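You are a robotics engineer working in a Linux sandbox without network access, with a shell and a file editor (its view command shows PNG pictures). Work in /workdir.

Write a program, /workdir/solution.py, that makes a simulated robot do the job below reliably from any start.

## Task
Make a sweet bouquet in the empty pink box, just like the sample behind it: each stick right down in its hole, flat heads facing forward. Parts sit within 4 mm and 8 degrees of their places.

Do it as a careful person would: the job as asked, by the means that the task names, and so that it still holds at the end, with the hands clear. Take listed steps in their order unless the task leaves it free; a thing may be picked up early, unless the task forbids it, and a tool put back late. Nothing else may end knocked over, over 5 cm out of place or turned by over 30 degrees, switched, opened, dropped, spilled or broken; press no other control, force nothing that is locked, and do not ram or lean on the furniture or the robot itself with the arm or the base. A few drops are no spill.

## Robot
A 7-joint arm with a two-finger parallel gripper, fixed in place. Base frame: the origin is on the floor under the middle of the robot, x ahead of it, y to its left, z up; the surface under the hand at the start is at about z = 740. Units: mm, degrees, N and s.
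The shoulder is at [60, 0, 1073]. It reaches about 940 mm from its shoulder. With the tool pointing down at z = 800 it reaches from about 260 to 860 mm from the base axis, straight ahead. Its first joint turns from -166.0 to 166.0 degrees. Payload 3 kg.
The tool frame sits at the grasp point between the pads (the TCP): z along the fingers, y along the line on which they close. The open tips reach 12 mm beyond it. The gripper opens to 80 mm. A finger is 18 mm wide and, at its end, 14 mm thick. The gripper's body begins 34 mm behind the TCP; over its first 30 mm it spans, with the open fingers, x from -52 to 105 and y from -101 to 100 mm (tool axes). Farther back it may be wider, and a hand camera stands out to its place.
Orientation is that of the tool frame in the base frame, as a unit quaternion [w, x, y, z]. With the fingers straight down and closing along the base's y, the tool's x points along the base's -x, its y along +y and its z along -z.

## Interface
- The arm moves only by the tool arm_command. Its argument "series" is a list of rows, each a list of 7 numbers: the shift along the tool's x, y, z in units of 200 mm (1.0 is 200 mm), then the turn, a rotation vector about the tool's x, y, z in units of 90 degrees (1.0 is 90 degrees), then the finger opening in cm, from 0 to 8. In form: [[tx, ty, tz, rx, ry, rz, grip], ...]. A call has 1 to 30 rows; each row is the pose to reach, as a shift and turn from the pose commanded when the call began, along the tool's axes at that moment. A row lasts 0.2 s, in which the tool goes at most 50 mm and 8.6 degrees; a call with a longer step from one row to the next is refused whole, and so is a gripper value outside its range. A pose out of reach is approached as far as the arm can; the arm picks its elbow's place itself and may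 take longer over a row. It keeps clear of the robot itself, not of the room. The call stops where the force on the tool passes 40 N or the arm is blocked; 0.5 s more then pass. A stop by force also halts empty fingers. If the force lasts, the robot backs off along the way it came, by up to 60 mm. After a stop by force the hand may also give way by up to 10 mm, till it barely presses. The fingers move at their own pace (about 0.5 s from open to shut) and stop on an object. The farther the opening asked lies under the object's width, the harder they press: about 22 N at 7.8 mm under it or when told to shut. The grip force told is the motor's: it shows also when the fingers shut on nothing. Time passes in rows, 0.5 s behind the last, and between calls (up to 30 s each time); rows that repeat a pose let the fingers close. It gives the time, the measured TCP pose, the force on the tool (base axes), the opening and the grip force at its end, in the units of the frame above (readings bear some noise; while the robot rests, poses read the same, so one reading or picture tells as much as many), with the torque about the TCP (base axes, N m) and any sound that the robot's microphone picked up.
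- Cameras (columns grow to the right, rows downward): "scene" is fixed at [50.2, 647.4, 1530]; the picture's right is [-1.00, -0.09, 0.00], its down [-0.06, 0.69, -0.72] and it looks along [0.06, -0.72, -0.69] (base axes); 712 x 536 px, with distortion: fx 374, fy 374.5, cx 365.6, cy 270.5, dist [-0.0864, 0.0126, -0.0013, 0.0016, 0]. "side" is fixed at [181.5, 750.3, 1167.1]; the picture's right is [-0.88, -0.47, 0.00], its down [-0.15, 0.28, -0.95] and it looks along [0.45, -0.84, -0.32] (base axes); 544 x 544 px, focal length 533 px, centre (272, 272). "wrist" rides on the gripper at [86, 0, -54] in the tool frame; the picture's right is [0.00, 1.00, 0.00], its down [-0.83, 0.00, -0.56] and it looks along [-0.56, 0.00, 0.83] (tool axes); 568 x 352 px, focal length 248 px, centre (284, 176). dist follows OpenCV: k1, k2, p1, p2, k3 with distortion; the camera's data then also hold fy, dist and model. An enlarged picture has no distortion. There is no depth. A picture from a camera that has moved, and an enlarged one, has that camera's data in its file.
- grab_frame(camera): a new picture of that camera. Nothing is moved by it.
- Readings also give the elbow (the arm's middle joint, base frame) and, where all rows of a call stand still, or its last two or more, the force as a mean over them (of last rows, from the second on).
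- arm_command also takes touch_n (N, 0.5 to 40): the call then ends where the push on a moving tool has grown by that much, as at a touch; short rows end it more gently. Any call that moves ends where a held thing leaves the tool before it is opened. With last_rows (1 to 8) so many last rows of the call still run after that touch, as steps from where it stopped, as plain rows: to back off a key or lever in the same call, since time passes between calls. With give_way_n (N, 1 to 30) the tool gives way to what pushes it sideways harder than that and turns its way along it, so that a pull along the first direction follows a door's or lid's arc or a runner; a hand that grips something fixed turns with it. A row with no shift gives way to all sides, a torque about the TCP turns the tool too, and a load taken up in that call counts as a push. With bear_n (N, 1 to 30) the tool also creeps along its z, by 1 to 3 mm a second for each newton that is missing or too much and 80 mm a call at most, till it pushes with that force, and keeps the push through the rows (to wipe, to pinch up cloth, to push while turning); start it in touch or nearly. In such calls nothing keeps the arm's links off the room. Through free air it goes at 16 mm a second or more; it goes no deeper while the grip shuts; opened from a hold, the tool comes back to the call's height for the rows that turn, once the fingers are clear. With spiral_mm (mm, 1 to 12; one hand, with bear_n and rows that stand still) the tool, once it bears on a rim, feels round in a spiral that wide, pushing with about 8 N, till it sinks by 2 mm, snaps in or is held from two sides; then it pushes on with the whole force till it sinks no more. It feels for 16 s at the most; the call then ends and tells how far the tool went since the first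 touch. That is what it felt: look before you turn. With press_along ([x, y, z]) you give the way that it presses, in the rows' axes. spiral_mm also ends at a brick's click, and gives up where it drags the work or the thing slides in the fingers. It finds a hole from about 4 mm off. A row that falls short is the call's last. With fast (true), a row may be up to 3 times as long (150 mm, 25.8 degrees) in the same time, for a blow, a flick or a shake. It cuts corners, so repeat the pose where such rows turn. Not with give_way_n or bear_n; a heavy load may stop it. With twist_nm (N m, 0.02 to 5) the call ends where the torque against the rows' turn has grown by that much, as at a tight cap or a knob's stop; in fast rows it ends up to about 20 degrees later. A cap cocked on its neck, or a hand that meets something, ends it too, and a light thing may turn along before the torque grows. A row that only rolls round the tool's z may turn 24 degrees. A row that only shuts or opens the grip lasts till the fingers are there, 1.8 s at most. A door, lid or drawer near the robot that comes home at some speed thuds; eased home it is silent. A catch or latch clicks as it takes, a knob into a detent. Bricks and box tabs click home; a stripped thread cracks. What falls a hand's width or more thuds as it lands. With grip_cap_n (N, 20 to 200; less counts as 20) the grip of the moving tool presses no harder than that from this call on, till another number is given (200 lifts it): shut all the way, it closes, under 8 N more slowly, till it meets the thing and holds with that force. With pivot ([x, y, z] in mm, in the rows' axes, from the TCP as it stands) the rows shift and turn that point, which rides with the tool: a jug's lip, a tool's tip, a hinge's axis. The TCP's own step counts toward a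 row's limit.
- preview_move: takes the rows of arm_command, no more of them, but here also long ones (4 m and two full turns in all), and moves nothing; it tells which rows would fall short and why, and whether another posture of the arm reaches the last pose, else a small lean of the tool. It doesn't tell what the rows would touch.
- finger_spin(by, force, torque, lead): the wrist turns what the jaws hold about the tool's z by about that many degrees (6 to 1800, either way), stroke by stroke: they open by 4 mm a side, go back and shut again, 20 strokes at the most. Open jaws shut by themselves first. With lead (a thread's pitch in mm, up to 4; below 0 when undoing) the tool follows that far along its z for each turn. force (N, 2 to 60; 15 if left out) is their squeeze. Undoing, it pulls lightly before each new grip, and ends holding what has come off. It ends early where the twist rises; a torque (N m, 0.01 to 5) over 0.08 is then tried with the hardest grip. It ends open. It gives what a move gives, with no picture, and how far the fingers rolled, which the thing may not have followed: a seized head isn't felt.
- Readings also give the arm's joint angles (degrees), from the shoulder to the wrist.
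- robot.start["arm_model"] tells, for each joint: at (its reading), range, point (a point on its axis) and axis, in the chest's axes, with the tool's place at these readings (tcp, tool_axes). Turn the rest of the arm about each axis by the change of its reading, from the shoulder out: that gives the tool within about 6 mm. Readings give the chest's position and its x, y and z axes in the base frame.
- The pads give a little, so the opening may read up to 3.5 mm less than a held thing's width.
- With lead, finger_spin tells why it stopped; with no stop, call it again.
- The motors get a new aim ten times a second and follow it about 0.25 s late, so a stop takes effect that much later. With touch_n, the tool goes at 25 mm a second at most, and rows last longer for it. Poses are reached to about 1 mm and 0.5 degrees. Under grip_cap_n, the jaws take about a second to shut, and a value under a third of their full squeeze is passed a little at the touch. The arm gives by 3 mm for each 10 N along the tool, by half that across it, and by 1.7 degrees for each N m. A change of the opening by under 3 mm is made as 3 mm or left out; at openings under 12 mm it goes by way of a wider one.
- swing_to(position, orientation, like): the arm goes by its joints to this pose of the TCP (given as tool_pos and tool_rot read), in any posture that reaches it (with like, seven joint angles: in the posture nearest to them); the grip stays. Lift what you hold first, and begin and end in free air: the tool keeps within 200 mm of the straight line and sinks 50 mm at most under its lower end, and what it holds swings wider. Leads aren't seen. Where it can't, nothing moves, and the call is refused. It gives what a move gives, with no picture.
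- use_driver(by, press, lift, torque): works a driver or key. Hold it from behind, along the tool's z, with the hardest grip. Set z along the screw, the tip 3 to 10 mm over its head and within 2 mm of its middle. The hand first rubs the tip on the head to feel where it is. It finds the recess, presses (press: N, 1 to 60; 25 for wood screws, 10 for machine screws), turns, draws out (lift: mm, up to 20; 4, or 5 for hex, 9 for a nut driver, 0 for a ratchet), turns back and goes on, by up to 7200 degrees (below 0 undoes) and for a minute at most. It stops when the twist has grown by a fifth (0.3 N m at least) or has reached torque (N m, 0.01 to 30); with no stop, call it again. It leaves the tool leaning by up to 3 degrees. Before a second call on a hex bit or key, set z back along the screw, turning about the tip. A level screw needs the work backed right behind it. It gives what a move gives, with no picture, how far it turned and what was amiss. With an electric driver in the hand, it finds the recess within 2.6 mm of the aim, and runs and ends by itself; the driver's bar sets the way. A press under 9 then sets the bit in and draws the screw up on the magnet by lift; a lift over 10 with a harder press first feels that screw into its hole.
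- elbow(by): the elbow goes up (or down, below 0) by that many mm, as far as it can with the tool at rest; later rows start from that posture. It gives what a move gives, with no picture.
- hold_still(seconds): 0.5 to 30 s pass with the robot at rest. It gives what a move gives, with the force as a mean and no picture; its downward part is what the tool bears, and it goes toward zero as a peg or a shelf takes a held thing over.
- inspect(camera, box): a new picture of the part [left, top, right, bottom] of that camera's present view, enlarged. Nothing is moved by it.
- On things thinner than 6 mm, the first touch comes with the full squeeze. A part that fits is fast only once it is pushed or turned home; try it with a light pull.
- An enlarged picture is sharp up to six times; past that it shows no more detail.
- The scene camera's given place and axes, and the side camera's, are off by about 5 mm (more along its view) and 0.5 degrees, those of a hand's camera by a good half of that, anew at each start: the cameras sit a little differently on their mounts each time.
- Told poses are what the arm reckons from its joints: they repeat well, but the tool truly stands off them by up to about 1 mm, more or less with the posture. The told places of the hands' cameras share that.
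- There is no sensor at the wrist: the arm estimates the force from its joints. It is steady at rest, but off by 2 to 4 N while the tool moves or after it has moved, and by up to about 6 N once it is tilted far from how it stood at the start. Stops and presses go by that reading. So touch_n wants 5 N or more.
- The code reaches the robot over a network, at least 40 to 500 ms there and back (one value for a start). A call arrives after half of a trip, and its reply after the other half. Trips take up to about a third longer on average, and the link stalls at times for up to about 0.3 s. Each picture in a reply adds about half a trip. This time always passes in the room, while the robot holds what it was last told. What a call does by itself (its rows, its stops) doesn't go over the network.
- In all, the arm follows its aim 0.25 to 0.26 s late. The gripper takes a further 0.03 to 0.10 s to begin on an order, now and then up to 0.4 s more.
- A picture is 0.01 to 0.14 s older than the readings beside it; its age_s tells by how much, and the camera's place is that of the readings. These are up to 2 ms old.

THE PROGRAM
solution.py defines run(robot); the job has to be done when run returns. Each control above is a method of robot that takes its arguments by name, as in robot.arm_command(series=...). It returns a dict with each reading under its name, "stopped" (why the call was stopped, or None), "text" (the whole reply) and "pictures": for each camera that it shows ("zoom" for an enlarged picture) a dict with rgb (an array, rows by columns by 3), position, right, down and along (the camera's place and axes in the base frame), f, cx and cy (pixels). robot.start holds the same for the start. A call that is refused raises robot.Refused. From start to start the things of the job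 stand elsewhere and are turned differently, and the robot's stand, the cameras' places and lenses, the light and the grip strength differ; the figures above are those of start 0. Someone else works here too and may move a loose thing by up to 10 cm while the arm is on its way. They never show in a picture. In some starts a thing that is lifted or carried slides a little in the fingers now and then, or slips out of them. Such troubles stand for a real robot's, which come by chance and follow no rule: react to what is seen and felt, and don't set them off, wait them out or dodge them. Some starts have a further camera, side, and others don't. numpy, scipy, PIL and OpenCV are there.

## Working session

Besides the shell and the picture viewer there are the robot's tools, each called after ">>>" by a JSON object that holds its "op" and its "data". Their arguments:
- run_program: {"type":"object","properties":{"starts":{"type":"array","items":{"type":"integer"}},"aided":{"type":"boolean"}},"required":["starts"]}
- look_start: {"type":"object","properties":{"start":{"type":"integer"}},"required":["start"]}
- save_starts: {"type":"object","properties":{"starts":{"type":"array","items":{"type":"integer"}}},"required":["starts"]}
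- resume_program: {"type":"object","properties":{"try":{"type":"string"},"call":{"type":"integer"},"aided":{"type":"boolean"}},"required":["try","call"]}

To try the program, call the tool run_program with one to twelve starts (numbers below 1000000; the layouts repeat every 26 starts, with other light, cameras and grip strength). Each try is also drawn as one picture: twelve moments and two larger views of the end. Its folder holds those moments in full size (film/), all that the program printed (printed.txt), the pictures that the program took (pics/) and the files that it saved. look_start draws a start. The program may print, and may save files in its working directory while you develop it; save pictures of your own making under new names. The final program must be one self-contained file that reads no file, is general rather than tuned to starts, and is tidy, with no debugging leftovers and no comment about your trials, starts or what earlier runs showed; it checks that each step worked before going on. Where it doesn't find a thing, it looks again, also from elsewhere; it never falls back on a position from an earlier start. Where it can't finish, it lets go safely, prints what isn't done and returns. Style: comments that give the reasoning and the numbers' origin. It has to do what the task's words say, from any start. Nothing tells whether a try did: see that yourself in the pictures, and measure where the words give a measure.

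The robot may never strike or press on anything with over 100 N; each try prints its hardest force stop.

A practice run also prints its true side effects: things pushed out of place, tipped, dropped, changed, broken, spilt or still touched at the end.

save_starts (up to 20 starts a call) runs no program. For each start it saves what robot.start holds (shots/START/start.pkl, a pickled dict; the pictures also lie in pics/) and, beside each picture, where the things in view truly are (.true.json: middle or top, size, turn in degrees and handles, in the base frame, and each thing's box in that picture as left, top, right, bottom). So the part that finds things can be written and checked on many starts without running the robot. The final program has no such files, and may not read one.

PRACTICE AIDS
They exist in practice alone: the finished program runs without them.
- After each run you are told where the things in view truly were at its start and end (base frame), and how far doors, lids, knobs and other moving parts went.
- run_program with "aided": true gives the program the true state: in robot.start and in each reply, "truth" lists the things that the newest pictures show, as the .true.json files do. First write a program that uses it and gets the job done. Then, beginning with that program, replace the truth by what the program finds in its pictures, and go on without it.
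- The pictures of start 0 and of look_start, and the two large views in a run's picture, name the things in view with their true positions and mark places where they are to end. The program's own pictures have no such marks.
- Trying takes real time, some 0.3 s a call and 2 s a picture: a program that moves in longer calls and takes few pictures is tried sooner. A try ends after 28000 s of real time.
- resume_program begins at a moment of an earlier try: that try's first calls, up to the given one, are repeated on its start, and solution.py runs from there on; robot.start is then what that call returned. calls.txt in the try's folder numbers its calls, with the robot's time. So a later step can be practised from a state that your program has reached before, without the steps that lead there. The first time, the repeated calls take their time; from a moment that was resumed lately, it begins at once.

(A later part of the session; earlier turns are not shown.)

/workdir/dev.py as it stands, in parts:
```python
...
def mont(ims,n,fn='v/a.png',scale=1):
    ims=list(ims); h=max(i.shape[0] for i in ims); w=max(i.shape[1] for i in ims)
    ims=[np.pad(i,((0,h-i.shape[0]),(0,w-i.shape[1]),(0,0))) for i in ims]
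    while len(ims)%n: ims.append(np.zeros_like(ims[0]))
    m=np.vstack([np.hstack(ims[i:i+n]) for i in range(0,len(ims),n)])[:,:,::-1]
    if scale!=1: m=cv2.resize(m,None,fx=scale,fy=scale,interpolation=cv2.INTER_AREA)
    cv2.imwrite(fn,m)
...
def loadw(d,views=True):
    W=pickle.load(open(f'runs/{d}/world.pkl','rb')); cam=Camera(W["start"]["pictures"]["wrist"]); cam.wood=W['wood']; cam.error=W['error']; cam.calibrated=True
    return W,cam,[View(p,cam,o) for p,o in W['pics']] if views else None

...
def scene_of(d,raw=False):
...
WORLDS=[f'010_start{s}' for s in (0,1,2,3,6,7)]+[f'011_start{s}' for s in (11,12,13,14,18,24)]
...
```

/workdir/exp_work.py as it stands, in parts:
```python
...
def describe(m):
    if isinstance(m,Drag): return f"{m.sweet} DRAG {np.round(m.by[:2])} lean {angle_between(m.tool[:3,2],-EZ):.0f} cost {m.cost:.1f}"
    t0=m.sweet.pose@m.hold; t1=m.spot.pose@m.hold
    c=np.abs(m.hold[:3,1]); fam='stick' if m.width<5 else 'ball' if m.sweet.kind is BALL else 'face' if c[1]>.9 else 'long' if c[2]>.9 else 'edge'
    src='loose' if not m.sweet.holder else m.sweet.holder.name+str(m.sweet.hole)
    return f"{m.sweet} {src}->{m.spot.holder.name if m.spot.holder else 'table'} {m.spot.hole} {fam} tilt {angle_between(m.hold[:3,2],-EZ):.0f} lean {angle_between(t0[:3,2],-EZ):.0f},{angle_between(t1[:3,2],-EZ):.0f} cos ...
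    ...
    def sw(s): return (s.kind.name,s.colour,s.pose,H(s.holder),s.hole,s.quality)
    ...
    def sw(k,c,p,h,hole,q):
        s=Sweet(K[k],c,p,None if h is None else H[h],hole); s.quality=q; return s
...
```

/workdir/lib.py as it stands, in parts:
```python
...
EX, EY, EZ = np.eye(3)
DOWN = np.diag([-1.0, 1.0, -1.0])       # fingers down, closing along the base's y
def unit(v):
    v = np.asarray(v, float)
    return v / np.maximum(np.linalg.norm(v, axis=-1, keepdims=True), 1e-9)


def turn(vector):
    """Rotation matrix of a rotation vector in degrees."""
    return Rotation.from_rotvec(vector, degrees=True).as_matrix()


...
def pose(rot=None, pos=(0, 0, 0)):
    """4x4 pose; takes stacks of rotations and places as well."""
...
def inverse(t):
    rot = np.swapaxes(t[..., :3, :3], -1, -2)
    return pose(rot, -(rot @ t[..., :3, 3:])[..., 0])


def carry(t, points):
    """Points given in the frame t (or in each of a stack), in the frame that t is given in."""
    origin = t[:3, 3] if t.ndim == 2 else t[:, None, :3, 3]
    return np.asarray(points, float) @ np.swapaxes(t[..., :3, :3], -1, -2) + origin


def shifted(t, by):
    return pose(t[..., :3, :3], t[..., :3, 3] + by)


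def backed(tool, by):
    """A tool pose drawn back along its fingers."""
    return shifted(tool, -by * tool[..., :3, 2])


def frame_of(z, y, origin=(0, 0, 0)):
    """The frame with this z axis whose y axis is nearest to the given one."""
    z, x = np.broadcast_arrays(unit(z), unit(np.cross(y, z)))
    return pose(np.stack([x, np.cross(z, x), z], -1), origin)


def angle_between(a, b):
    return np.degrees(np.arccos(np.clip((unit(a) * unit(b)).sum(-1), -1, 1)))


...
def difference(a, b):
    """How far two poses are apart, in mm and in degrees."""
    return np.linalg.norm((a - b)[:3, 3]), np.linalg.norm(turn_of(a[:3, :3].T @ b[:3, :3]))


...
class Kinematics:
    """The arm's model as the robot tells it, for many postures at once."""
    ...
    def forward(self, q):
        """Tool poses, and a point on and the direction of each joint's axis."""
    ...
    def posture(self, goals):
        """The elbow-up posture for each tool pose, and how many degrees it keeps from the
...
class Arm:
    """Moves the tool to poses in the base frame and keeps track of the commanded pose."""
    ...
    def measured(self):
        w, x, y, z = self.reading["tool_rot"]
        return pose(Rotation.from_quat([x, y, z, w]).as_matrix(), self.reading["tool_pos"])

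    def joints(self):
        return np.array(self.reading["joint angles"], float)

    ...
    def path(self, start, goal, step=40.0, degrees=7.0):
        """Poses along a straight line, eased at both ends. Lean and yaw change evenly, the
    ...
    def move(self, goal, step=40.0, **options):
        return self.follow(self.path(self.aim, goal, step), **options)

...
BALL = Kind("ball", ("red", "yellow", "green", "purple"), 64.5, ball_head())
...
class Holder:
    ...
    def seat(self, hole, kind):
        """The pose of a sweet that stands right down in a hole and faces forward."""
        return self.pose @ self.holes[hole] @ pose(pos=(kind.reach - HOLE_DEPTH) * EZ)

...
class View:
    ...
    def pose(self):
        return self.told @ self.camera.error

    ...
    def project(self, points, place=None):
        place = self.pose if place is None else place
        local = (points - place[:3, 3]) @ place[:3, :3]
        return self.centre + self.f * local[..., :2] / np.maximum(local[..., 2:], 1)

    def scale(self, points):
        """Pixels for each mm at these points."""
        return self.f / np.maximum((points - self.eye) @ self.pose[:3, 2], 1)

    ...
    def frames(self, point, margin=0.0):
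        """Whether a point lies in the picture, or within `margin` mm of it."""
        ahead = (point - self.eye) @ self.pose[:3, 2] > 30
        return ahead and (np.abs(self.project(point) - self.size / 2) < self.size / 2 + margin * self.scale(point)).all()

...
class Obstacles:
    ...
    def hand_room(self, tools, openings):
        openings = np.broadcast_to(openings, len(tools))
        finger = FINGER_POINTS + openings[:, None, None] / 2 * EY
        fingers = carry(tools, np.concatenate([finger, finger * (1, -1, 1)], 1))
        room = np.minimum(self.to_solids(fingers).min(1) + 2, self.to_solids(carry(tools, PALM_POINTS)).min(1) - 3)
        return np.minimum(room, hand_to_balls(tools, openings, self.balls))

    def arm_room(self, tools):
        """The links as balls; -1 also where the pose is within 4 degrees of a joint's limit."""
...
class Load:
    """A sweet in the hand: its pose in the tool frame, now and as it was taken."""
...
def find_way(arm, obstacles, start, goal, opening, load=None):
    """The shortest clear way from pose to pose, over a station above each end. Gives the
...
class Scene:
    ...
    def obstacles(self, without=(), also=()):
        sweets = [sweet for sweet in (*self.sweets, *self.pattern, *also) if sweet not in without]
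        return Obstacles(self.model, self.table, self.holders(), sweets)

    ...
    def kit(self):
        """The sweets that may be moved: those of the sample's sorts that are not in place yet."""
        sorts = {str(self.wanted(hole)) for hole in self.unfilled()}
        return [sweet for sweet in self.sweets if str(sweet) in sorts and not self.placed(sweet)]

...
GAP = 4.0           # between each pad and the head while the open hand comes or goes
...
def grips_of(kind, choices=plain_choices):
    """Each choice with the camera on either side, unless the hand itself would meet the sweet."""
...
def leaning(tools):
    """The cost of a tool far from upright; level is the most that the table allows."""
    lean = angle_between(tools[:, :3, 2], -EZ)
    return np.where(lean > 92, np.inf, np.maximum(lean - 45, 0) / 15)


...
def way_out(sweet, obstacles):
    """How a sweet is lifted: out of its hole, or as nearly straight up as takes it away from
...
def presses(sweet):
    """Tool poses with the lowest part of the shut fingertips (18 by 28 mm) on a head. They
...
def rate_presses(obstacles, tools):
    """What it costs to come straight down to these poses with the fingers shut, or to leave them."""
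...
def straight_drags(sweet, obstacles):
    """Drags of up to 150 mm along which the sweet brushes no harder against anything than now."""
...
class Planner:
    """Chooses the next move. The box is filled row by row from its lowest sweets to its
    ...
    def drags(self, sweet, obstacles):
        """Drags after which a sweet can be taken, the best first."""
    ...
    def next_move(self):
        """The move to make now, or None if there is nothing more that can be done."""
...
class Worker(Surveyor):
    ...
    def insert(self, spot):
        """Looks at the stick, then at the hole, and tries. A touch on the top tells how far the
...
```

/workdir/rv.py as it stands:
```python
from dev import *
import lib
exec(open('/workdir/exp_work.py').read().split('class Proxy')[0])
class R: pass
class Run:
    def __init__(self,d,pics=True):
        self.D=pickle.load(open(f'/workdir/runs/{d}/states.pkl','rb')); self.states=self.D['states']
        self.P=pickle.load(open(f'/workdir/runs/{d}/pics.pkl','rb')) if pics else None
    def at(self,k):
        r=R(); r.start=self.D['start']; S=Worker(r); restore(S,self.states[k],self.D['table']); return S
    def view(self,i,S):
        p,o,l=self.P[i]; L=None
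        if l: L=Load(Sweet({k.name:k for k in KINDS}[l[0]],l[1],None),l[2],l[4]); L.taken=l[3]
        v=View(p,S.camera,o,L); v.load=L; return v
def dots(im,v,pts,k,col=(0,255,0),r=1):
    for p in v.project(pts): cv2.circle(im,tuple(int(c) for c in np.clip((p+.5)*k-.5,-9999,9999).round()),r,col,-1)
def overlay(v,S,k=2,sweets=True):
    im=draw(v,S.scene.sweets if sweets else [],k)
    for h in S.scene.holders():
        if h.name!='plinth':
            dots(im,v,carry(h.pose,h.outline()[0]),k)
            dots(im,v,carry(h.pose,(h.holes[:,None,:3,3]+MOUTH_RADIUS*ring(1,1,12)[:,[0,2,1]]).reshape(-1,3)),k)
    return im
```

View /workdir/v/a.png

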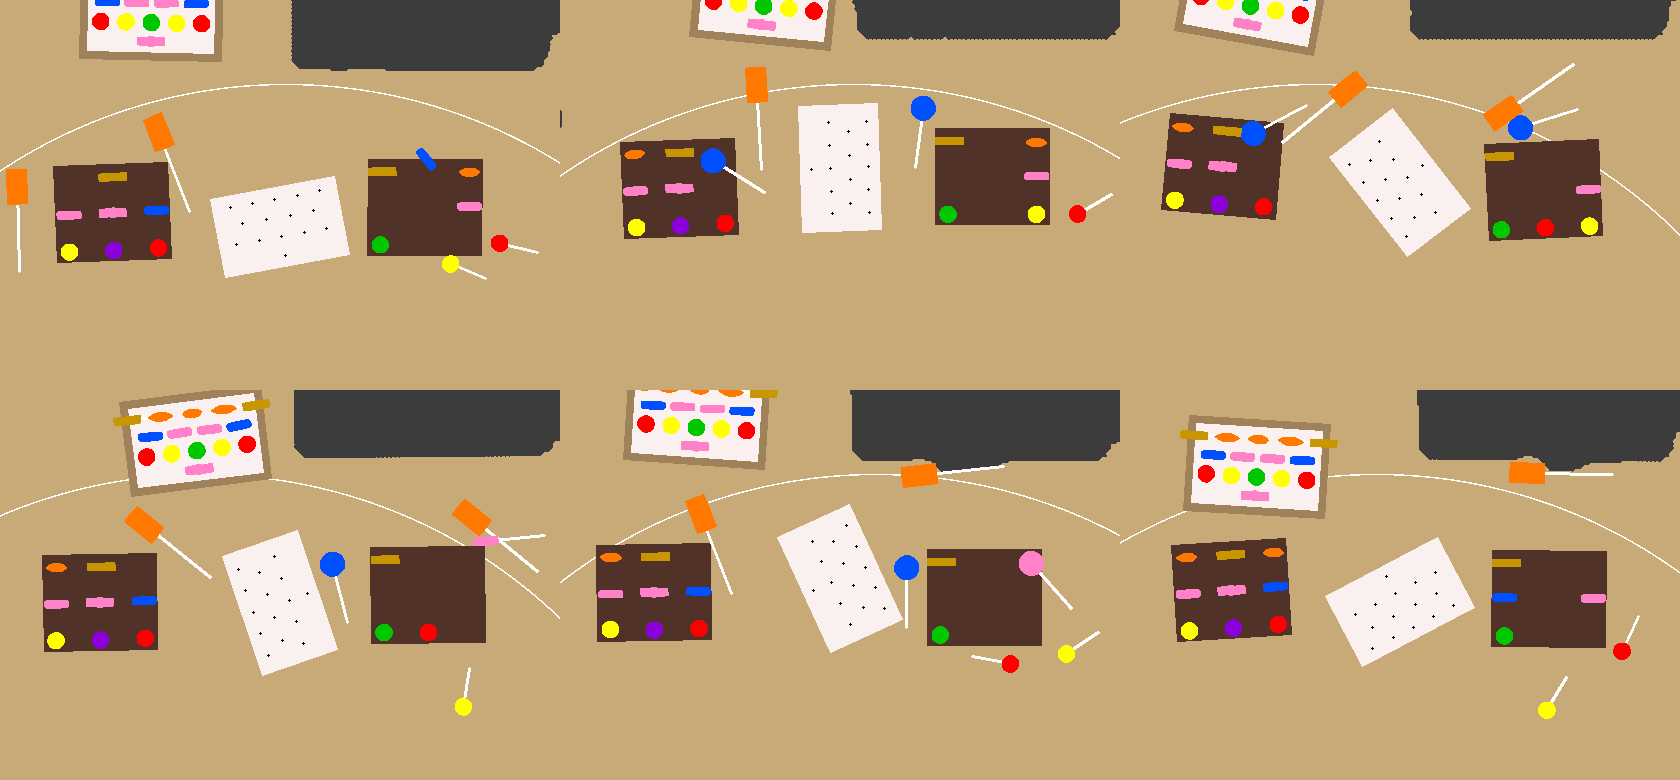

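```bash
cd /workdir && cat > why.py <<'EOF'
import sys; sys.path.insert(0,'/workdir')
from dev import *
class R: pass
def setup(n):
    sc,W=scene_of(WORLDS[n]); r=R(); r.start=W['start']; arm=Arm(r); arm.aim=W['aim']
    for s in sc.sweets:
        if s.holder: s.pose=s.holder.seat(s.hole,s.kind) if s.kind is BALL else frame_of(EZ,s.pose[:3,1],s.holder.seat(s.hole,s.kind)[:3,3])
    return sc,Planner(arm,sc)
def why(sc,s,bare=True):
    ob=sc.obstacles([o for o in sc.kit()] if bare else [s]); out=way_out(s,ob)
    print(s,s.pose[:3,3],'up',s.pose[:3,2].round(2),'out',out)
    if out is None: return
    for ch in (plain_choices,tight_choices):
        g=grips_of(s.kind,ch); T=s.pose@g.holds; ok=np.isfinite(leaning(T)); g=g[ok]; T=T[ok]
        hand=np.min([ob.hand_room(backed(T,b),g.widths+2*GAP) for b in (0,20,40,60)],0)
        arm=np.min([ob.arm_room(backed(T,b))[0] for b in (0,60)],0); sl=ob.model.posture(T)[1]
        both=np.minimum(hand,arm); o=np.argsort(-both)[:3]
        print(' ',ch.__name__,len(g),'hand ok',(hand>2).sum(),'arm ok',(arm>2).sum(),'both',(both>2).sum())
        for i in list(o)+[np.argmax(hand)]: print(f'     w {g.widths[i]:.0f} lean {angle_between(T[i,:3,2],-EZ):.0f} hand {hand[i]:.1f} arm {arm[i]:.1f} slack {sl[i]:.0f} cost {g.costs[i]:.1f}')
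if __name__=='__main__':
    for n,near in ((7,(590,202)),(11,(877,231)),(11,(865,187)),(25,(783,439))):
        sc,P=setup(n); s=min(sc.sweets,key=lambda s:np.linalg.norm(s.pose[:2,3]-near)); print(n,end=' '); why(sc,s)
        print('   walls',[(w[0][:2].round(2),round(w[1]-w[0]@s.pose[:3,3])) for w in sc.table.walls])
EOF
python3 why.py
```

```text
7 yellow ball [590.4 201.7 753.5] up [-0.4  0.9  0.2] out [ 0.  0. 52.]
  plain_choices 526 hand ok 0 arm ok 145 both 0
     w 27 lean 19 hand -6.5 arm 25.0 slack 57 cost 2.0
     w 27 lean 19 hand -8.0 arm 25.0 slack 57 cost 2.0
     w 27 lean 12 hand -8.2 arm 25.0 slack 57 cost 3.0
     w 27 lean 19 hand -6.5 arm 25.0 slack 57 cost 2.0
  tight_choices 4019 hand ok 1 arm ok 2205 both 0
     w 27 lean 18 hand 1.2 arm 25.0 slack 4 cost 5.6
     w 27 lean 18 hand 1.2 arm 25.0 slack 28 cost 5.6
     w 4 lean 29 hand 0.8 arm 14.7 slack 53 cost 8.0
     w 27 lean 47 hand 2.1 arm -1.0 slack -1 cost 6.1
   walls [(array([0.7, 0.7]), 516), (array([ 0.7, -0.7]), 190), (array([-0.7,  0.7]), 1503)]
11 orange toffee [876.8 231.3 747.1] up [-0.1  1.  -0. ] out [ 0.  0. 52.]
  plain_choices 122 hand ok 7 arm ok 10 both 0
     w 57 lean 30 hand 3.5 arm -1.0 slack -1 cost 12.5
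     w 33 lean 15 hand 3.5 arm -1.0 slack -1 cost 5.0
     w 33 lean 0 hand 3.5 arm -1.0 slack -1 cost 5.5
     w 33 lean 15 hand 3.5 arm -1.0 slack -1 cost 5.0
  tight_choices 559 hand ok 50 arm ok 29 both 0
     w 33 lean 0 hand 3.5 arm -1.0 slack -1 cost 7.5
     w 57 lean 0 hand 5.5 arm -1.0 slack -1 cost 12.2
     w 33 lean 0 hand 5.0 arm -1.0 slack -1 cost 6.2
     w 33 lean 10 hand 5.5 arm -1.0 slack -1 cost 5.8
   walls [(array([0.7, 0.7]), 292), (array([ 0.7, -0.7]), 159), (array([-0.7,  0.7]), 1277)]
11 pink swirl [865.2 187.1 760.7] up [-0.8  0.6  0.2] out [ 0.  0. 52.]
  plain_choices 230 hand ok 0 arm ok 18 both 0
     w 12 lean 20 hand -1.7 arm 25.0 slack 22 cost 2.0
     w 12 lean 5 hand -2.9 arm -1.0 slack -1 cost 2.5
     w 12 lean 5 hand -2.9 arm -1.0 slack -1 cost 2.5
     w 12 lean 20 hand -1.7 arm 25.0 slack 22 cost 2.0
  tight_choices 1939 hand ok 10 arm ok 2 both 0
     w 4 lean 20 hand 5.4 arm -1.0 slack -1 cost 8.0
     w 4 lean 5 hand 4.3 arm -1.0 slack -1 cost 7.5
     w 4 lean 20 hand 3.3 arm -1.0 slack -1 cost 8.4
     w 4 lean 5 hand 10.6 arm -1.0 slack -1 cost 7.5
   walls [(array([0.7, 0.7]), 331), (array([ 0.7, -0.7]), 136), (array([-0.7,  0.7]), 1300)]
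25 orange toffee [783.  438.6 746.7] up [-0.7  0.7 -0. ] out [ 0.  0. 52.]
  plain_choices 122 hand ok 3 arm ok 8 both 0
     w 57 lean 0 hand 2.4 arm -1.0 slack -1 cost 11.5
     w 57 lean 0 hand -0.0 arm -1.0 slack -1 cost 10.5
     w 57 lean 45 hand 3.5 arm -1.0 slack 0 cost 10.0
     w 57 lean 30 hand 3.5 arm -1.0 slack 4 cost 10.5
  tight_choices 559 hand ok 6 arm ok 8 both 0
     w 57 lean 0 hand 2.4 arm -1.0 slack -1 cost 11.5
     w 57 lean 0 hand 3.0 arm -1.0 slack -1 cost 12.2
     w 57 lean 40 hand 3.5 arm -1.0 slack 0 cost 10.2
     w 57 lean 30 hand 5.5 arm -1.0 slack 4 cost 11.2
   walls [(array([0.7, 0.7]), 222), (array([ 0.7, -0.7]), 269), (array([-0.7,  0.7]), 1430)]
```

```bash
cd /workdir && cat > t.py <<'EOF'
from why import *
for n,near in ((11,(877,231)),(11,(865,187)),(25,(783,439))):
    sc,P=setup(n); s=min(sc.sweets,key=lambda s:np.linalg.norm(s.pose[:2,3]-near))
    for bare in (True,False):
        ob=sc.obstacles(sc.kit() if bare else [s]); T=presses(s); c=rate_presses(ob,T)
        D=straight_drags(s,ob); E=P.drags(s,ob)
        print(n,s,bare,'out',way_out(s,ob),'presses',np.isfinite(c).sum(),c.min().round(1),'drags',len(D),len(E),[(d.by[:2].round().tolist(),round(d.cost,1)) for d in (E or sorted(D,key=lambda d:-np.linalg.norm(d.by)))[:4]])
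    ob=sc.obstacles(sc.kit()); h=np.min([ob.hand_room(shifted(T,z*EZ),0) for z in (0,30,60)],0); a=np.min([ob.arm_room(shifted(T,z*EZ))[0] for z in (0,60)],0); sl=ob.model.posture(T)[1]
    for i in np.argsort(-np.minimum(h,a))[:3]: print('    lean',angle_between(T[i,:3,2],-EZ).round(),h[i].round(1),a[i].round(1),sl[i].round())
EOF
python3 t.py; ls runs/011_start11/pics | head -50 | tr '\n' ' '
```

```text
11 orange toffee True out [ 0.  0. 52.] presses 7 1.3 drags 15 0 [([10.0, -59.0], np.float64(2.3)), ([-23.0, 19.0], np.float64(1.8)), ([-5.0, 30.0], np.float64(1.8)), ([-15.0, 26.0], np.float64(1.8))]
11 orange toffee False out None presses 0 inf drags 0 0 []
    lean 20.0 9.2 25.0 6.0
    lean 20.0 9.2 25.0 10.0
    lean 20.0 9.2 25.0 12.0
11 pink swirl True out [ 0.  0. 52.] presses 69 0.7 drags 0 0 []
11 pink swirl False out [ 0.  0. 52.] presses 59 0.7 drags 0 0 []
    lean 20.0 10.1 25.0 32.0
    lean 20.0 10.1 25.0 32.0
    lean 20.0 10.1 25.0 30.0
25 orange toffee True out [ 0.  0. 52.] presses 10 1.3 drags 17 10 [([-15.0, 13.0], np.float64(39.9)), ([-10.0, 17.0], np.float64(39.9)), ([-23.0, 19.0], np.float64(40.1)), ([-46.0, 39.0], np.float64(40.6))]
25 orange toffee False out [ 0.  0. 52.] presses 0 inf drags 0 0 []
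    lean 20.0 11.3 25.0 18.0
    lean 20.0 9.7 25.0 12.0
    lean 30.0 8.2 25.0 23.0
000_scene.json 000_scene.png 000_side.json 000_side.png 000_wrist.json 000_wrist.png 003_wrist.json 003_wrist.png 006_wrist.json 006_wrist.png 008_wrist.json 008_wrist.png 011_wrist.json 011_wrist.png 013_wrist.json 013_wrist.png 015_wrist.json 015_wrist.png 018_wrist.json 018_wrist.png 020_wrist.json 020_wrist.png 023_wrist.json 023_wrist.png 025_wrist.json 025_wrist.png 028_wrist.json 028_wrist.png 030_wrist.json 030_wrist.png 033_wrist.json 033_wrist.png 035_wrist.json 035_wrist.png 038_wrist.json 038_wrist.png 040_wrist.json 040_wrist.png 043_wrist.json 043_wrist.png 047_zoom.json 047_zoom.png 052_zoom.json 052_zoom.png 058_zoom.json 058_zoom.png 061_zoom.json 061_zoom.png 064_zoom.json 064_zoom.png 
```

```bash
cd /workdir && cat > pv.py <<'EOF'
from dev import *
def shots(n,near,count=2,half=130,size=380):
    sc,W=scene_of(WORLDS[n]); _,cam,views=loadw(WORLDS[n]); cam.error=W['error']
    s=min(sc.sweets,key=lambda s:np.linalg.norm(s.pose[:2,3]-near)); c=carry(s.pose,s.kind.tip/3)
    vs=sorted([v for v in views if v.frames(c,-30)],key=lambda v:-v.scale(c))[:count]; out=[]
    for v in vs:
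        k=size/(2*half*v.scale(c)); im=np.pad(cv2.resize(v.rgb,None,fx=k,fy=k,interpolation=cv2.INTER_CUBIC),((size,size),(size,size),(0,0))); p=(v.project(c)*k).astype(int)+size//2
        out.append(im[p[1]:p[1]+size,p[0]:p[0]+size])
    return out
if __name__=='__main__': mont(shots(11,(865,187))+shots(25,(783,439))+shots(7,(590,202),2,80)+shots(9,(800,-300)),4)
EOF
python3 pv.py
```

```text
(no output)
```

View /workdir/v/a.png

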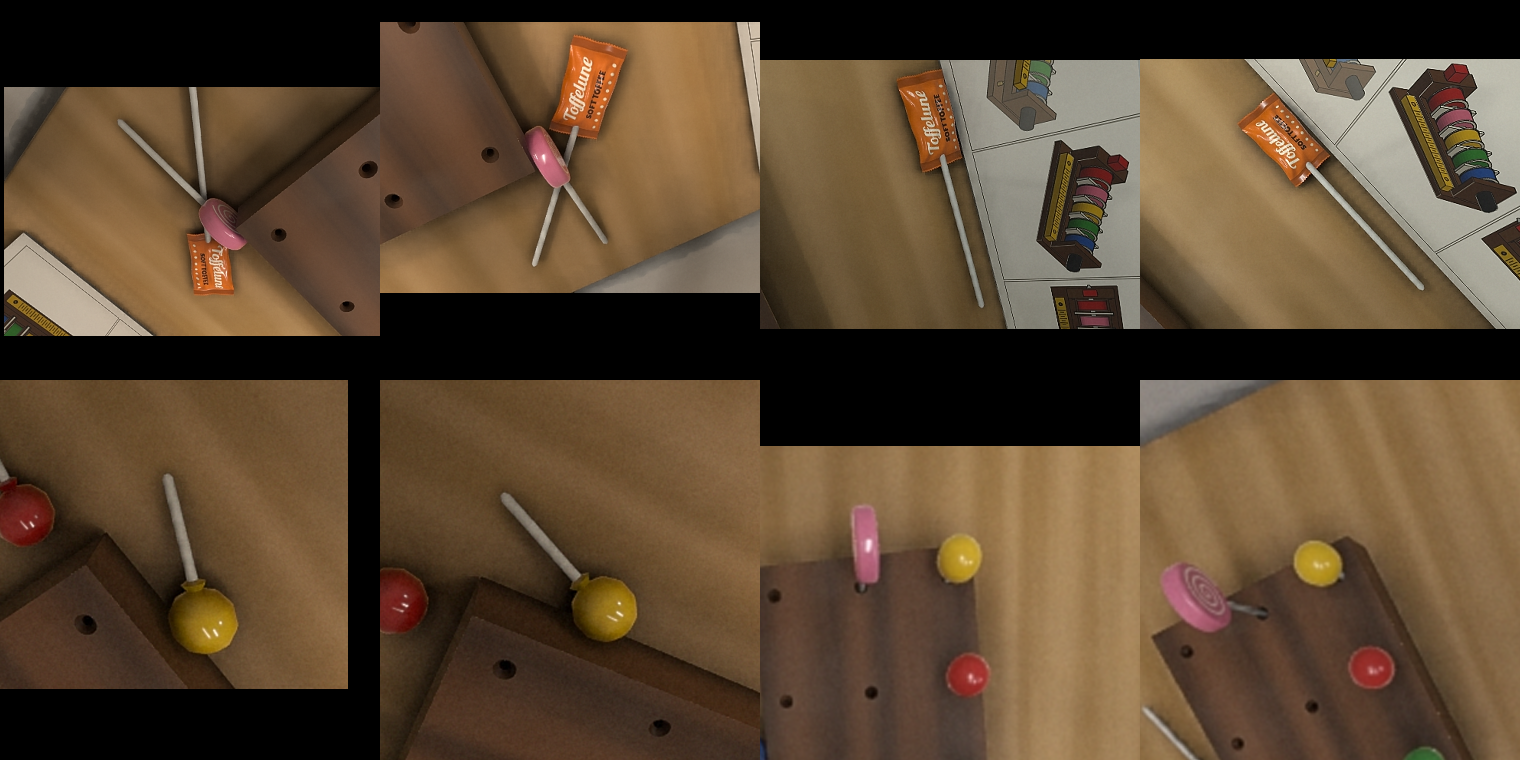

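```bash
cd /workdir && cat > t.py <<'EOF'
from rv import *
r=Run('019_start1',False)
S=r.at(16); m=S.planner.next_move(); print(describe(m))
S2=r.at(17); L=S2.arm.load; print(L.grip-inverse(m.hold))
arm=S.arm; ob=S.scene.obstacles([m.sweet])
start=shifted(m.sweet.pose@m.hold,m.out); 
for g in (inverse(m.hold),L.grip):
    goal=shifted(m.spot.pose,m.spot.out)@inverse(g); load=Load(m.sweet,g,m.width)
    for op in (m.width,):
        w=find_way(arm,ob,start,goal,op,load); print(w and [x[:3,3] for x in w])
        if w:
            for a,b in zip([start]+w,w):
                P=arm.path(a,b,10,3.5); q,sl=arm.model.posture(P); print('  slack',sl.min(),'dq',np.abs(np.diff(q,axis=0)).max(),'arm',ob.arm_room(P)[0].min(),'hand',ob.hand_room(P,op).min(),q[-1])
EOF
python3 t.py; sed -n 255,275p runs/019_start1/calls.txt | cut -c1-200
```

```text
blue swirl loose->stand 8 edge tilt 81 lean 10,81 cost 22.2
[[0.  0.  0.  0. ]
 [0.  0.  0.  0. ]
 [0.  0.  0.  0.1]
 [0.  0.  0.  0. ]]
[array([513.9, 419.6, 930. ]), array([513.9, 419.6, 898.3])]
  slack 16.36395103165188 dq 2.783661287478793 arm 25.0 hand 25.0 [  70.7   45.2  -11.6   91.   -60.7   95.2 -192.6]
  slack 16.51272180258991 dq 0.9254781907451459 arm 25.0 hand 25.0 [  70.9   48.8  -12.    89.5  -59.7   93.9 -190.9]
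[array([513.9, 419.7, 930. ]), array([513.9, 419.7, 898.4])]
  slack 16.363628371823836 dq 2.783795709901028 arm 25.0 hand 25.0 [  70.8   45.2  -11.6   90.9  -60.7   95.2 -192.6]
  slack 16.512109690286394 dq 0.9236501464501998 arm 25.0 hand 25.0 [  70.9   48.8  -12.    89.5  -59.7   93.9 -190.9]
255 652.5 s arm_command
256 654.4 s arm_command
257 654.6 s grab_frame
258 663.9 s arm_command
259 667.1 s arm_command
260 668.2 s arm_command
261 668.4 s grab_frame
262 669.9 s arm_command
263 675.0 s arm_command
264 676.7 s arm_command
265 678.6 s arm_command
266 682.9 s arm_command
267 684.9 s arm_command
268 686.5 s arm_command
269 692.0 s arm_command
270 692.2 s grab_frame
271 698.5 s arm_command
272 698.8 s grab_frame
273 701.6 s arm_command
274 701.8 s grab_frame
275 712.5 s arm_command
```

```bash
cd /workdir && cat > solution.py <<'EOF'
def run(robot):
    print(robot.start["text"][:900]); 
EOF
python3 - <<'EOF'
import pickle
D=pickle.load(open('/workdir/runs/019_start1/states.pkl','rb')); print(D['start']['arm_model']['range'])
EOF
```

```text
[[-164.0, 164.0], [-99.0, 99.0], [-164.0, 164.0], [6.0, 174.0], [-164.0, 164.0], [-33.0, 179.0], [-209.0, 119.0]]
```

>>> {"op": "resume_program", "data": {"try": "019_start1", "call": 266}}

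```text
start 1: the program ran to its end; ended at 683 s after 0 calls; force stops 0; side effects: sb swirl5 is still touched; picture: runs/020_start1/film.png
truly, at the start (base frame, mm): bouquet box middle [563.0, 59.0, 762.0], turned -139.0 degrees; ball lollipop middle [521.0, 411.0, 785.0], turned -87.0 degrees; ball lollipop middle [529.0, 262.0, 785.0], turned -87.0 degrees; swirl lollipop middle [582.0, 413.0, 806.0], turned -87.0 degrees; bow pick middle [587.0, 340.0, 774.0], turned -87.0 degrees; swirl lollipop middle [589.0, 189.0, 746.0], turned -74.0 degrees; toffee pick middle [644.0, 415.0, 831.0], turned -87.0 degrees; star pick middle [647.0, 341.0, 828.0], turned -87.0 degrees; toffee pick middle [655.0, 267.0, 831.0], turned -87.0 degrees; ball lollipop middle [542.0, -108.0, 785.0], turned -90.0 degrees; ball lollipop middle [500.0, -184.0, 753.0], turned 2.0 degrees; ball lollipop middle [402.0, -288.0, 753.0], turned -16.0 degrees; swirl lollipop middle [606.0, -108.0, 806.0], turned -90.0 degrees; swirl lollipop middle [606.0, -256.0, 806.0], turned -90.0 degrees; star pick middle [665.0, -110.0, 828.0], turned -90.0 degrees; toffee pick middle [665.0, -256.0, 831.0], turned -90.0 degrees
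truly, at the end (base frame, mm): bouquet box middle [562.0, 60.0, 762.0], turned -139.0 degrees; ball lollipop middle [582.0, 98.0, 793.0], turned -76.0 degrees; ball lollipop middle [492.0, 20.0, 792.0], turned 89.0 degrees; swirl lollipop middle [592.0, 63.0, 815.0], turned 41.0 degrees; bow pick middle [587.0, 339.0, 774.0], turned -87.0 degrees; swirl lollipop middle [462.0, -161.0, 1038.0], turned -89.0 degrees; toffee pick middle [644.0, 415.0, 831.0], turned -87.0 degrees; star pick middle [648.0, 341.0, 828.0], turned -87.0 degrees; toffee pick middle [655.0, 267.0, 831.0], turned -87.0 degrees; ball lollipop middle [552.0, 74.0, 794.0], turned 130.0 degrees; ball lollipop middle [611.0, 124.0, 792.0], turned -18.0 degrees; ball lollipop middle [521.0, 46.0, 793.0], turned -92.0 degrees; swirl lollipop middle [522.0, 3.0, 813.0], turned 41.0 degrees; swirl lollipop middle [554.0, 32.0, 815.0], turned 41.0 degrees; star pick middle [665.0, -109.0, 828.0], turned -90.0 degrees; toffee pick middle [664.0, -256.0, 831.0], turned -90.0 degrees
time: 682.9
tool_pos: [468.5, -160.6, 1079.0]
tool_rot: [0.455, 0.195, 0.857, 0.146]
contact_force: [3.4, 0.4, 1.4]
ft_torque: [-0.03, 0.34, 0.07]
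gripper_width: 38.2
grasp_force: 38.5
joint angles: [30.0, -49.5, -74.5, 158.7, -86.8, 1.1, 57.9]
elbow: [-96.0, -181.8, 1294.9]
joints allow a turn about the tool's z of: [200.0, -260.0]
chest position: [-0.1, -0.0, 1073.2]
chest axes: [[1.0, -0.0001, 0.0], [0.0001, 1.0, 0.0001], [0.0, -0.0001, 1.0]]
```

>>> {"op": "resume_program", "data": {"try": "019_start1", "call": 267}}

```text
start 1: the program ran to its end; ended at 685 s after 0 calls; force stops 0; side effects: sb swirl5 is still touched; picture: runs/021_start1/film.png
truly, at the start (base frame, mm): bouquet box middle [563.0, 59.0, 762.0], turned -139.0 degrees; ball lollipop middle [521.0, 411.0, 785.0], turned -87.0 degrees; ball lollipop middle [529.0, 262.0, 785.0], turned -87.0 degrees; swirl lollipop middle [582.0, 413.0, 806.0], turned -87.0 degrees; bow pick middle [587.0, 340.0, 774.0], turned -87.0 degrees; swirl lollipop middle [589.0, 189.0, 746.0], turned -74.0 degrees; toffee pick middle [644.0, 415.0, 831.0], turned -87.0 degrees; star pick middle [647.0, 341.0, 828.0], turned -87.0 degrees; toffee pick middle [655.0, 267.0, 831.0], turned -87.0 degrees; ball lollipop middle [542.0, -108.0, 785.0], turned -90.0 degrees; ball lollipop middle [500.0, -184.0, 753.0], turned 2.0 degrees; ball lollipop middle [402.0, -288.0, 753.0], turned -16.0 degrees; swirl lollipop middle [606.0, -108.0, 806.0], turned -90.0 degrees; swirl lollipop middle [606.0, -256.0, 806.0], turned -90.0 degrees; star pick middle [665.0, -110.0, 828.0], turned -90.0 degrees; toffee pick middle [665.0, -256.0, 831.0], turned -90.0 degrees
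truly, at the end (base frame, mm): bouquet box middle [562.0, 60.0, 762.0], turned -139.0 degrees; ball lollipop middle [582.0, 98.0, 793.0], turned -76.0 degrees; ball lollipop middle [492.0, 20.0, 792.0], turned 89.0 degrees; swirl lollipop middle [592.0, 63.0, 815.0], turned 41.0 degrees; bow pick middle [587.0, 339.0, 774.0], turned -87.0 degrees; swirl lollipop middle [536.0, -176.0, 886.0], turned -89.0 degrees; toffee pick middle [644.0, 415.0, 831.0], turned -87.0 degrees; star pick middle [648.0, 341.0, 828.0], turned -87.0 degrees; toffee pick middle [655.0, 267.0, 831.0], turned -87.0 degrees; ball lollipop middle [552.0, 74.0, 794.0], turned 130.0 degrees; ball lollipop middle [611.0, 124.0, 792.0], turned -18.0 degrees; ball lollipop middle [521.0, 46.0, 793.0], turned -92.0 degrees; swirl lollipop middle [522.0, 3.0, 813.0], turned 41.0 degrees; swirl lollipop middle [554.0, 32.0, 815.0], turned 41.0 degrees; star pick middle [665.0, -109.0, 828.0], turned -90.0 degrees; toffee pick middle [664.0, -256.0, 831.0], turned -90.0 degrees
time: 684.9
tool_pos: [524.4, -178.6, 927.4]
tool_rot: [0.59, 0.17, 0.765, 0.195]
contact_force: [3.2, -0.6, 2.0]
ft_torque: [-0.14, 0.12, 0.16]
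gripper_width: 37.9
grasp_force: 37.9
joint angles: [52.4, -98.7, -110.6, 139.4, -163.0, 11.1, 84.0]
elbow: [-66.0, -290.8, 996.9]
out of reach, approached as far as the arm can: row 6 (row 6: joint 2, 5 at its end (1 is at the shoulder); short by 19.0 mm and 3.0 degrees)
joints allow a turn about the tool's z of: [30.0, -290.0]
chest position: [-0.1, 0.1, 1073.2]
chest axes: [[1.0, 0.0001, 0.0], [-0.0001, 1.0, 0.0], [0.0, 0.0, 1.0]]
```

```bash
cd /workdir && cat > t.py <<'EOF'
from rv import *
r=Run('019_start1',False); S=r.at(0); M=S.arm.model
for p,q in (([468.5, -160.6, 1079.0],[0.455, 0.195, 0.857, 0.146]),([524.4, -178.6, 927.4],[0.59, 0.17, 0.765, 0.195])):
    T=pose(Rotation.from_quat(q[1:]+q[:1]).as_matrix(),p); print(M.posture(T[None]))
print(r.D['start']['joint angles'])
for w in r.states:
    S.arm.reading=w['reading']; T=S.arm.measured(); q,sl=M.posture(T[None]); print(np.round(w['reading']['joint angles']).astype(int),np.round(q[0]).astype(int),round(angle_between(T[:3,2],-EZ)))
EOF
python3 t.py; cat exp_track.py | head -40; ls runs/018_start1
```

```text
(array([[-16.4, -31.2,  -3.7, 158.8,  94.6,  19.3, -79.8]]), array([15.2]))
(array([[ -43.4,    4.9,   11.6,  152.9,  136.5,   59.1, -134.4]]), array([21.1]))
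[39.5, -7.4, 1.3, 127.2, 0.2, 60.3, 40.6]
[ 40  -7   1 127   0  60  41] [ 41  -7   0 127   0  60  41] 0
[ 24  -2 -22 158  28  16  85] [  0  -2   2 158  30  16  83] 13
[ 27  11 -18 131  27  64 -25] [  6  11   4 131  23  63 -22] 31
[ 38  12 -25 140   4  19 -32] [ 13  11  -2 140  -9  19 -23] 10
[ 25  14 -13 131 -10  43   9] [ 14  13  -3 131 -13  43  11] 12
[ 41  -5 -19 150  20  58 -27] [ 19  -5   3 149  22  59 -29] 28
[  52   23   -5  149 -134   68   -5] [  66   24  -18  149 -132   64   -1] 75
[  3   3   2 149   9  23 106] [  4   3   1 149   9  23 105] 7
[ -36   22   42  118   -8   56 -121] [   2   17    2  118    9   56 -133] 14
[-19  14  27 126 -11  46 -26] [  8  12  -1 126  -3  45 -32] 4
[  4   0  16 144  20  59 -29] [ 17   0   3 144  20  59 -29] 27
[  70  -48 -111  152    4   -3  -74] [ -46   13   15  143   92   33 -133] 44
[ 143   30 -127  144    1   48  -57] [ 21 -18  -3 143 -30  54 -33] 23
[  83  -49  -94  140  -43   50 -111] [ -11    2    4  142   27   43 -161] 18
[ 70 -18 -78 152 -19  25 -32] [ -4  -5   2 152  20  25 -61] 12
[ 108  -20 -130  134  -25   21   -3] [-22  12   3 135  13  19 -30] 15
[ 99 -22 -98 140 -33  38 -15] [  2   2   1 142   4  32 -42] 4
[ 93 -57 -84  99 -62 104 -59] [-18  10  -2 104 -13  75 -89] 16
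[  77   35  -49   80   13   82 -104] [ 42  26  -2  80 -11  82 -90] 14
[ 65  70 -87 120  48  68 -49] [ -6  13  -5 122 -28  57   3] 26
[  75   33  -93  146   53   32 -130] [-24  -4  -1 149 -16  21 -82] 16
[ 81  29 -99 144  37  44 -99] [-19  -6  -1 146  -8  36 -67] 5
[  80   23 -100  145   28   38  -95] [-22  -5  -1 146  -9  35 -69] 7
[  88   18 -107  146   21   38  -89] [-20  -6  -1 147  -8  36 -68] 6
[  88   13 -110  146   13   35  -84] [-22  -5  -1 146  -9  35 -69] 7
[  19   11  -50  152  108   60 -154] [ -43    8   11  151  105   51 -157] 60
[ 49 -12 -36 130 -17  65 -11] [ 12 -10  -1 131  -9  64 -17] 9
[ 42  20 -37 112   8  58 -40] [  8  16  -1 113  -5  57 -31] 7
[ 36   6 -34 129   6  45 -43] [  2   5   0 129   1  45 -39] 1
[ 39  34 -33  93   9  71 -37] [ 13  30  -1  93  -8  71 -26] 15
[ 28 -14 -35 136  21  60  24] [-13 -11   4 135  30  63  17] 26
[ 20 -12 -30 154  16  27 114] [-12 -10   3 153  28  29 106] 17
[  5 -24  14 151 -33  43 -48] [ 23 -23  -4 150 -41  47 -41] 31
[  5 -24  14 151 -33  43 -48] [ 23 -23  -4 150 -41  47 -41] 31

def run(robot):
    np.set_printoptions(precision=1,suppress=True,linewidth=200)
    S=Worker(robot); keys=pickle.load(open('/workdir/v/keys.pkl','rb')); now=np.r_[robot.start['joint angles'],robot.start['pictures']['wrist']['rgb'].mean((0,1))]
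    W=keys[min(keys,key=lambda k:np.abs(np.array(k)-now).sum())]; restore(S,dict(W,z=W['table']['z']),W['table'])
    arm=S.arm; rng=np.random.default_rng(0); ob=S.scene.obstacles(); f=open('log.txt','w')
    def e(goal): m=arm.measured(); return np.r_[(m-goal)[:3,3],turn_of(m[:3,:3]@goal[:3,:3].T)]
    n=0
    while n<14:
        g=pose(turn(np.r_[rng.normal(0,20,2),0])@turn(rng.uniform(-120,120)*EZ)@DOWN,(rng.uniform(400,750),rng.uniform(-300,300),rng.uniform(980,1050)))
        if min(ob.arm_room(np.array([g,backed(g,-60)]))[0].min(),ob.hand_room(np.array([g,backed(g,-60)]),80).min())<15 or not S.travel(g,ob): continue
        n+=1; q=arm.model.posture(g[None])[0]; elbow=arm.model.forward(q)[1][0,3]
        out=[e(g)]; robot.hold_still(seconds=1); arm.reading=robot.hold_still(seconds=0.5); out.append(e(g))
        g2=backed(g,-60); arm.move(g2,step=3,touch_n=30); out.append(e(g2))
        aim=arm.aim
        for k in range(2):
            arm.move(shifted(arm.aim,-e(g2)[:3])); out.append(e(g2))
        print('travel',out[0],'held',out[1][:3],'touch',out[2],'corr',out[3][:3],out[4][:3],'elbow',np.array(arm.reading['elbow'])-elbow,'q',arm.joints()[:3],q[0,:3],file=f)
calls.txt
film
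film.png
log.txt
pics
printed.txt
solution.py
```

```bash
cd /workdir && (cat src/*.py; cat <<'EOF'
import pickle
def run(robot):
    np.set_printoptions(precision=0,suppress=True,linewidth=200)
    now=robot.start; robot.start=pickle.load(open('/workdir/runs/019_start1/states.pkl','rb'))['start']; arm=Arm(robot); arm.reading=now; arm.aim=arm.measured(); arm.opening=0; T=arm.aim
    def show(tag): r=arm.reading; print(tag,r['time'],arm.joints(),np.array(r['elbow']),'off',np.round(difference(arm.measured(),T),1).tolist(),r.get('stopped'),[k for k in r if k not in now])
    q=arm.model.posture(T[None])[0]; print(q[0],arm.model.forward(q)[1][0,3]); show('start')
    for k in range(2):
        arm.reading=robot.elbow(by=300); show('elbow')
    print(arm.reading['text'][-300:])
    arm.aim=arm.measured(); T=shifted(T,120*EZ); arm.move(T); show('up'); q=arm.model.posture(T[None])[0]
    s=np.linspace(0,1,21)[:,None]; P=arm.model.forward(arm.joints()*(1-s)+s*q)[0]; print('like',q[0],'excursion',np.abs(P[:,:3,3]-T[:3,3]).max(0))
    arm.reading=robot.swing_to(position=arm.reading['tool_pos'],orientation=arm.reading['tool_rot'],like=q[0].tolist()); show('swing')
    print(robot.preview_move(series=[[0,0,-0.1,0,0,0,0]])['text'])
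EOF
) > solution.py
```

```text
(no output)
```

>>> {"op": "resume_program", "data": {"try": "019_start1", "call": 267}}

```text
start 1: the program ran to its end; ended at 697 s after 5 calls; force stops 0; side effects: sb swirl5 is still touched; picture: runs/022_start1/film.png
truly, at the start (base frame, mm): bouquet box middle [563.0, 59.0, 762.0], turned -139.0 degrees; ball lollipop middle [521.0, 411.0, 785.0], turned -87.0 degrees; ball lollipop middle [529.0, 262.0, 785.0], turned -87.0 degrees; swirl lollipop middle [582.0, 413.0, 806.0], turned -87.0 degrees; bow pick middle [587.0, 340.0, 774.0], turned -87.0 degrees; swirl lollipop middle [589.0, 189.0, 746.0], turned -74.0 degrees; toffee pick middle [644.0, 415.0, 831.0], turned -87.0 degrees; star pick middle [647.0, 341.0, 828.0], turned -87.0 degrees; toffee pick middle [655.0, 267.0, 831.0], turned -87.0 degrees; ball lollipop middle [542.0, -108.0, 785.0], turned -90.0 degrees; ball lollipop middle [500.0, -184.0, 753.0], turned 2.0 degrees; ball lollipop middle [402.0, -288.0, 753.0], turned -16.0 degrees; swirl lollipop middle [606.0, -108.0, 806.0], turned -90.0 degrees; swirl lollipop middle [606.0, -256.0, 806.0], turned -90.0 degrees; star pick middle [665.0, -110.0, 828.0], turned -90.0 degrees; toffee pick middle [665.0, -256.0, 831.0], turned -90.0 degrees
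truly, at the end (base frame, mm): bouquet box middle [562.0, 60.0, 762.0], turned -139.0 degrees; ball lollipop middle [582.0, 98.0, 793.0], turned -76.0 degrees; ball lollipop middle [492.0, 20.0, 792.0], turned 89.0 degrees; swirl lollipop middle [592.0, 63.0, 815.0], turned 41.0 degrees; bow pick middle [587.0, 339.0, 774.0], turned -87.0 degrees; swirl lollipop middle [532.0, -178.0, 1006.0], turned -89.0 degrees; toffee pick middle [644.0, 415.0, 831.0], turned -87.0 degrees; star pick middle [648.0, 341.0, 828.0], turned -87.0 degrees; toffee pick middle [655.0, 267.0, 831.0], turned -87.0 degrees; ball lollipop middle [552.0, 74.0, 794.0], turned 130.0 degrees; ball lollipop middle [611.0, 124.0, 792.0], turned -18.0 degrees; ball lollipop middle [521.0, 46.0, 793.0], turned -92.0 degrees; swirl lollipop middle [522.0, 3.0, 813.0], turned 41.0 degrees; swirl lollipop middle [554.0, 32.0, 815.0], turned 41.0 degrees; star pick middle [665.0, -109.0, 828.0], turned -90.0 degrees; toffee pick middle [664.0, -256.0, 831.0], turned -90.0 degrees
[ -43.    5.   12.  153.  137.   59. -134.] [ 149.  -62. 1381.]
start 684.9 [  52.  -99. -111.  139. -163.   11.   84.] [ -66. -291.  996.] off [0.0, 0.0] None []
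elbow 686.0 [  52.  -99. -111.  139. -163.   11.   84.] [ -67. -291.  997.] off [0.7, 0.0] None []
elbow 687.0 [  52.  -99. -111.  139. -163.   11.   84.] [ -67. -291.  997.] off [0.7, 0.1] None []
15, 0.11, 0.16]
gripper_width: 38.2
grasp_force: 39.1
joint angles: [52.4, -98.7, -110.6, 139.4, -163.0, 11.1, 83.9]
elbow: [-67.0, -291.2, 997.0]
out of reach, approached as far as the arm can: row 1
chest position: [-0.1, 0.1, 1073.2]
chest axes: [[1.0, 0.0, 0.0], [0.0, 1.0, 0.0], [0.0, 0.0, 1.0]]
up 688.7 [  52.  -86.  -94.  144. -146.   13.   87.] [ -70. -299. 1090.] off [0.8, 0.5] None []
like [ -31.  -15.    3.  153.  129.   46. -117.] excursion [ 82. 111. 157.]
swing 696.3 [ -29.  -15.    0.  154.  130.   45. -118.] [  58.    2. 1400.] off [0.9, 0.6] None []
every row is in reach
```

```bash
cd /workdir && (cat src/*.py; cat <<'EOF'
import pickle
def run(robot):
    np.set_printoptions(precision=0,suppress=True,linewidth=200)
    arm=Arm(robot); q0=arm.joints()
    T=pose(turn(60*unit([0.3,-1,0]))@turn(100*EZ)@DOWN,(520,200,1080)); q,sl=arm.model.posture(T[None])
    s=np.linspace(0,1,21)[:,None]; P=arm.model.forward(q0*(1-s)+s*q)[0]; print(q0,q[0],sl,P[::4,:3,3])
    x,y,z,w=Rotation.from_matrix(T[:3,:3]).as_quat()
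    arm.reading=robot.swing_to(position=T[:3,3].tolist(),orientation=[w,x,y,z],like=q[0].tolist()); print(arm.reading['time'],arm.joints(),difference(arm.measured(),T))
    print('fk',difference(arm.model.forward(arm.joints()[None])[0][0],arm.measured()))
    pickle.dump((robot.start,q0,arm.joints()),open('sw.pkl','wb'))
EOF
) > solution.py
```

```text
(no output)
```

>>> {"op": "run_program", "data": {"starts": [0]}}

```text
start 0: the program ran to its end; ended at 4 s after 1 calls; force stops 0; side effects: none; picture: runs/023_start0/film.png
truly, at the start (base frame, mm): bouquet box middle [535.0, -48.0, 762.0], turned -53.0 degrees; ball lollipop middle [520.0, 284.0, 785.0], turned -87.0 degrees; ball lollipop middle [528.0, 136.0, 785.0], turned -87.0 degrees; swirl lollipop middle [581.0, 286.0, 806.0], turned -87.0 degrees; bow pick middle [586.0, 213.0, 774.0], turned -87.0 degrees; swirl lollipop middle [590.0, 139.0, 806.0], turned -87.0 degrees; toffee pick middle [642.0, 289.0, 831.0], turned -87.0 degrees; star pick middle [646.0, 215.0, 828.0], turned -87.0 degrees; toffee pick middle [649.0, 143.0, 831.0], turned -87.0 degrees; ball lollipop middle [530.0, -269.0, 785.0], turned -95.0 degrees; ball lollipop middle [523.0, -343.0, 785.0], turned -95.0 degrees; ball lollipop middle [517.0, -416.0, 785.0], turned -95.0 degrees; swirl lollipop middle [643.0, -189.0, 746.0], turned 62.0 degrees; swirl lollipop middle [694.0, -169.0, 746.0], turned -169.0 degrees; star pick middle [652.0, -281.0, 828.0], turned -95.0 degrees; toffee pick middle [639.0, -427.0, 831.0], turned -95.0 degrees
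truly, at the end (base frame, mm): bouquet box middle [535.0, -48.0, 762.0], turned -53.0 degrees; ball lollipop middle [520.0, 284.0, 785.0], turned -87.0 degrees; ball lollipop middle [528.0, 136.0, 785.0], turned -87.0 degrees; swirl lollipop middle [581.0, 286.0, 806.0], turned -87.0 degrees; bow pick middle [586.0, 213.0, 774.0], turned -87.0 degrees; swirl lollipop middle [590.0, 139.0, 806.0], turned -87.0 degrees; toffee pick middle [642.0, 289.0, 831.0], turned -87.0 degrees; star pick middle [646.0, 215.0, 828.0], turned -87.0 degrees; toffee pick middle [649.0, 143.0, 831.0], turned -87.0 degrees; ball lollipop middle [530.0, -269.0, 785.0], turned -95.0 degrees; ball lollipop middle [523.0, -343.0, 785.0], turned -95.0 degrees; ball lollipop middle [517.0, -416.0, 785.0], turned -95.0 degrees; swirl lollipop middle [643.0, -189.0, 746.0], turned 62.0 degrees; swirl lollipop middle [694.0, -169.0, 746.0], turned -169.0 degrees; star pick middle [652.0, -281.0, 828.0], turned -95.0 degrees; toffee pick middle [639.0, -427.0, 831.0], turned -95.0 degrees
[  3. -27. -48. 138. -22.  63. -31.] [-27. -19.  48. 162.  -8. -29. -62.] [4.] [[ 355. -331. 1067.]
 [ 458. -256. 1099.]
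 [ 531. -152. 1116.]
 [ 568.  -31. 1115.]
 [ 563.   91. 1101.]
 [ 520.  200. 1080.]]
3.5 [-26. -19.  48. 162.  -8. -29. -62.] (np.float64(0.9055385138136902), np.float64(0.11457844910866188))
fk (np.float64(0.24738965989867256), np.float64(0.07982048882462303))
```

```bash
cd /workdir && cat > t.py <<'EOF'
from dev import *
st,q0,q1=pickle.load(open('runs/023_start0/sw.pkl','rb')); M=Kinematics(st); c=st['pictures']['scene']
s=np.linspace(0,1,41)[:,None]; P=M.forward(q0*(1-s)+s*q1)[0]
R=np.array([c['right'],c['down'],c['along']]); K=np.array([[c['f'],0,c['cx']],[0,c['fy'],c['cy']],[0,0,1]])
def pr(p): return cv2.projectPoints((p-c['position'])@R.T,np.zeros(3),np.zeros(3),K,np.array(c['dist']))[0][:,0]
ims=[]
for f in sorted(glob.glob('runs/023_start0/film/*.png'))[2:10]:
    im=cv2.imread(f)[:,:,::-1].copy(); k=im.shape[1]/c['rgb'].shape[1]
    for side,col in ((-47,(255,0,0)),(47,(0,0,255))):
        for p in pr(carry(P,[(0,side,12)])[:,0])*k: cv2.circle(im,tuple(p.round().astype(int).tolist()),1,col,-1)
    ims.append(im[int(20*k):int(380*k),int(200*k):int(640*k)])
mont(ims,4)
EOF
python3 t.py
```

```text
(no output)
```

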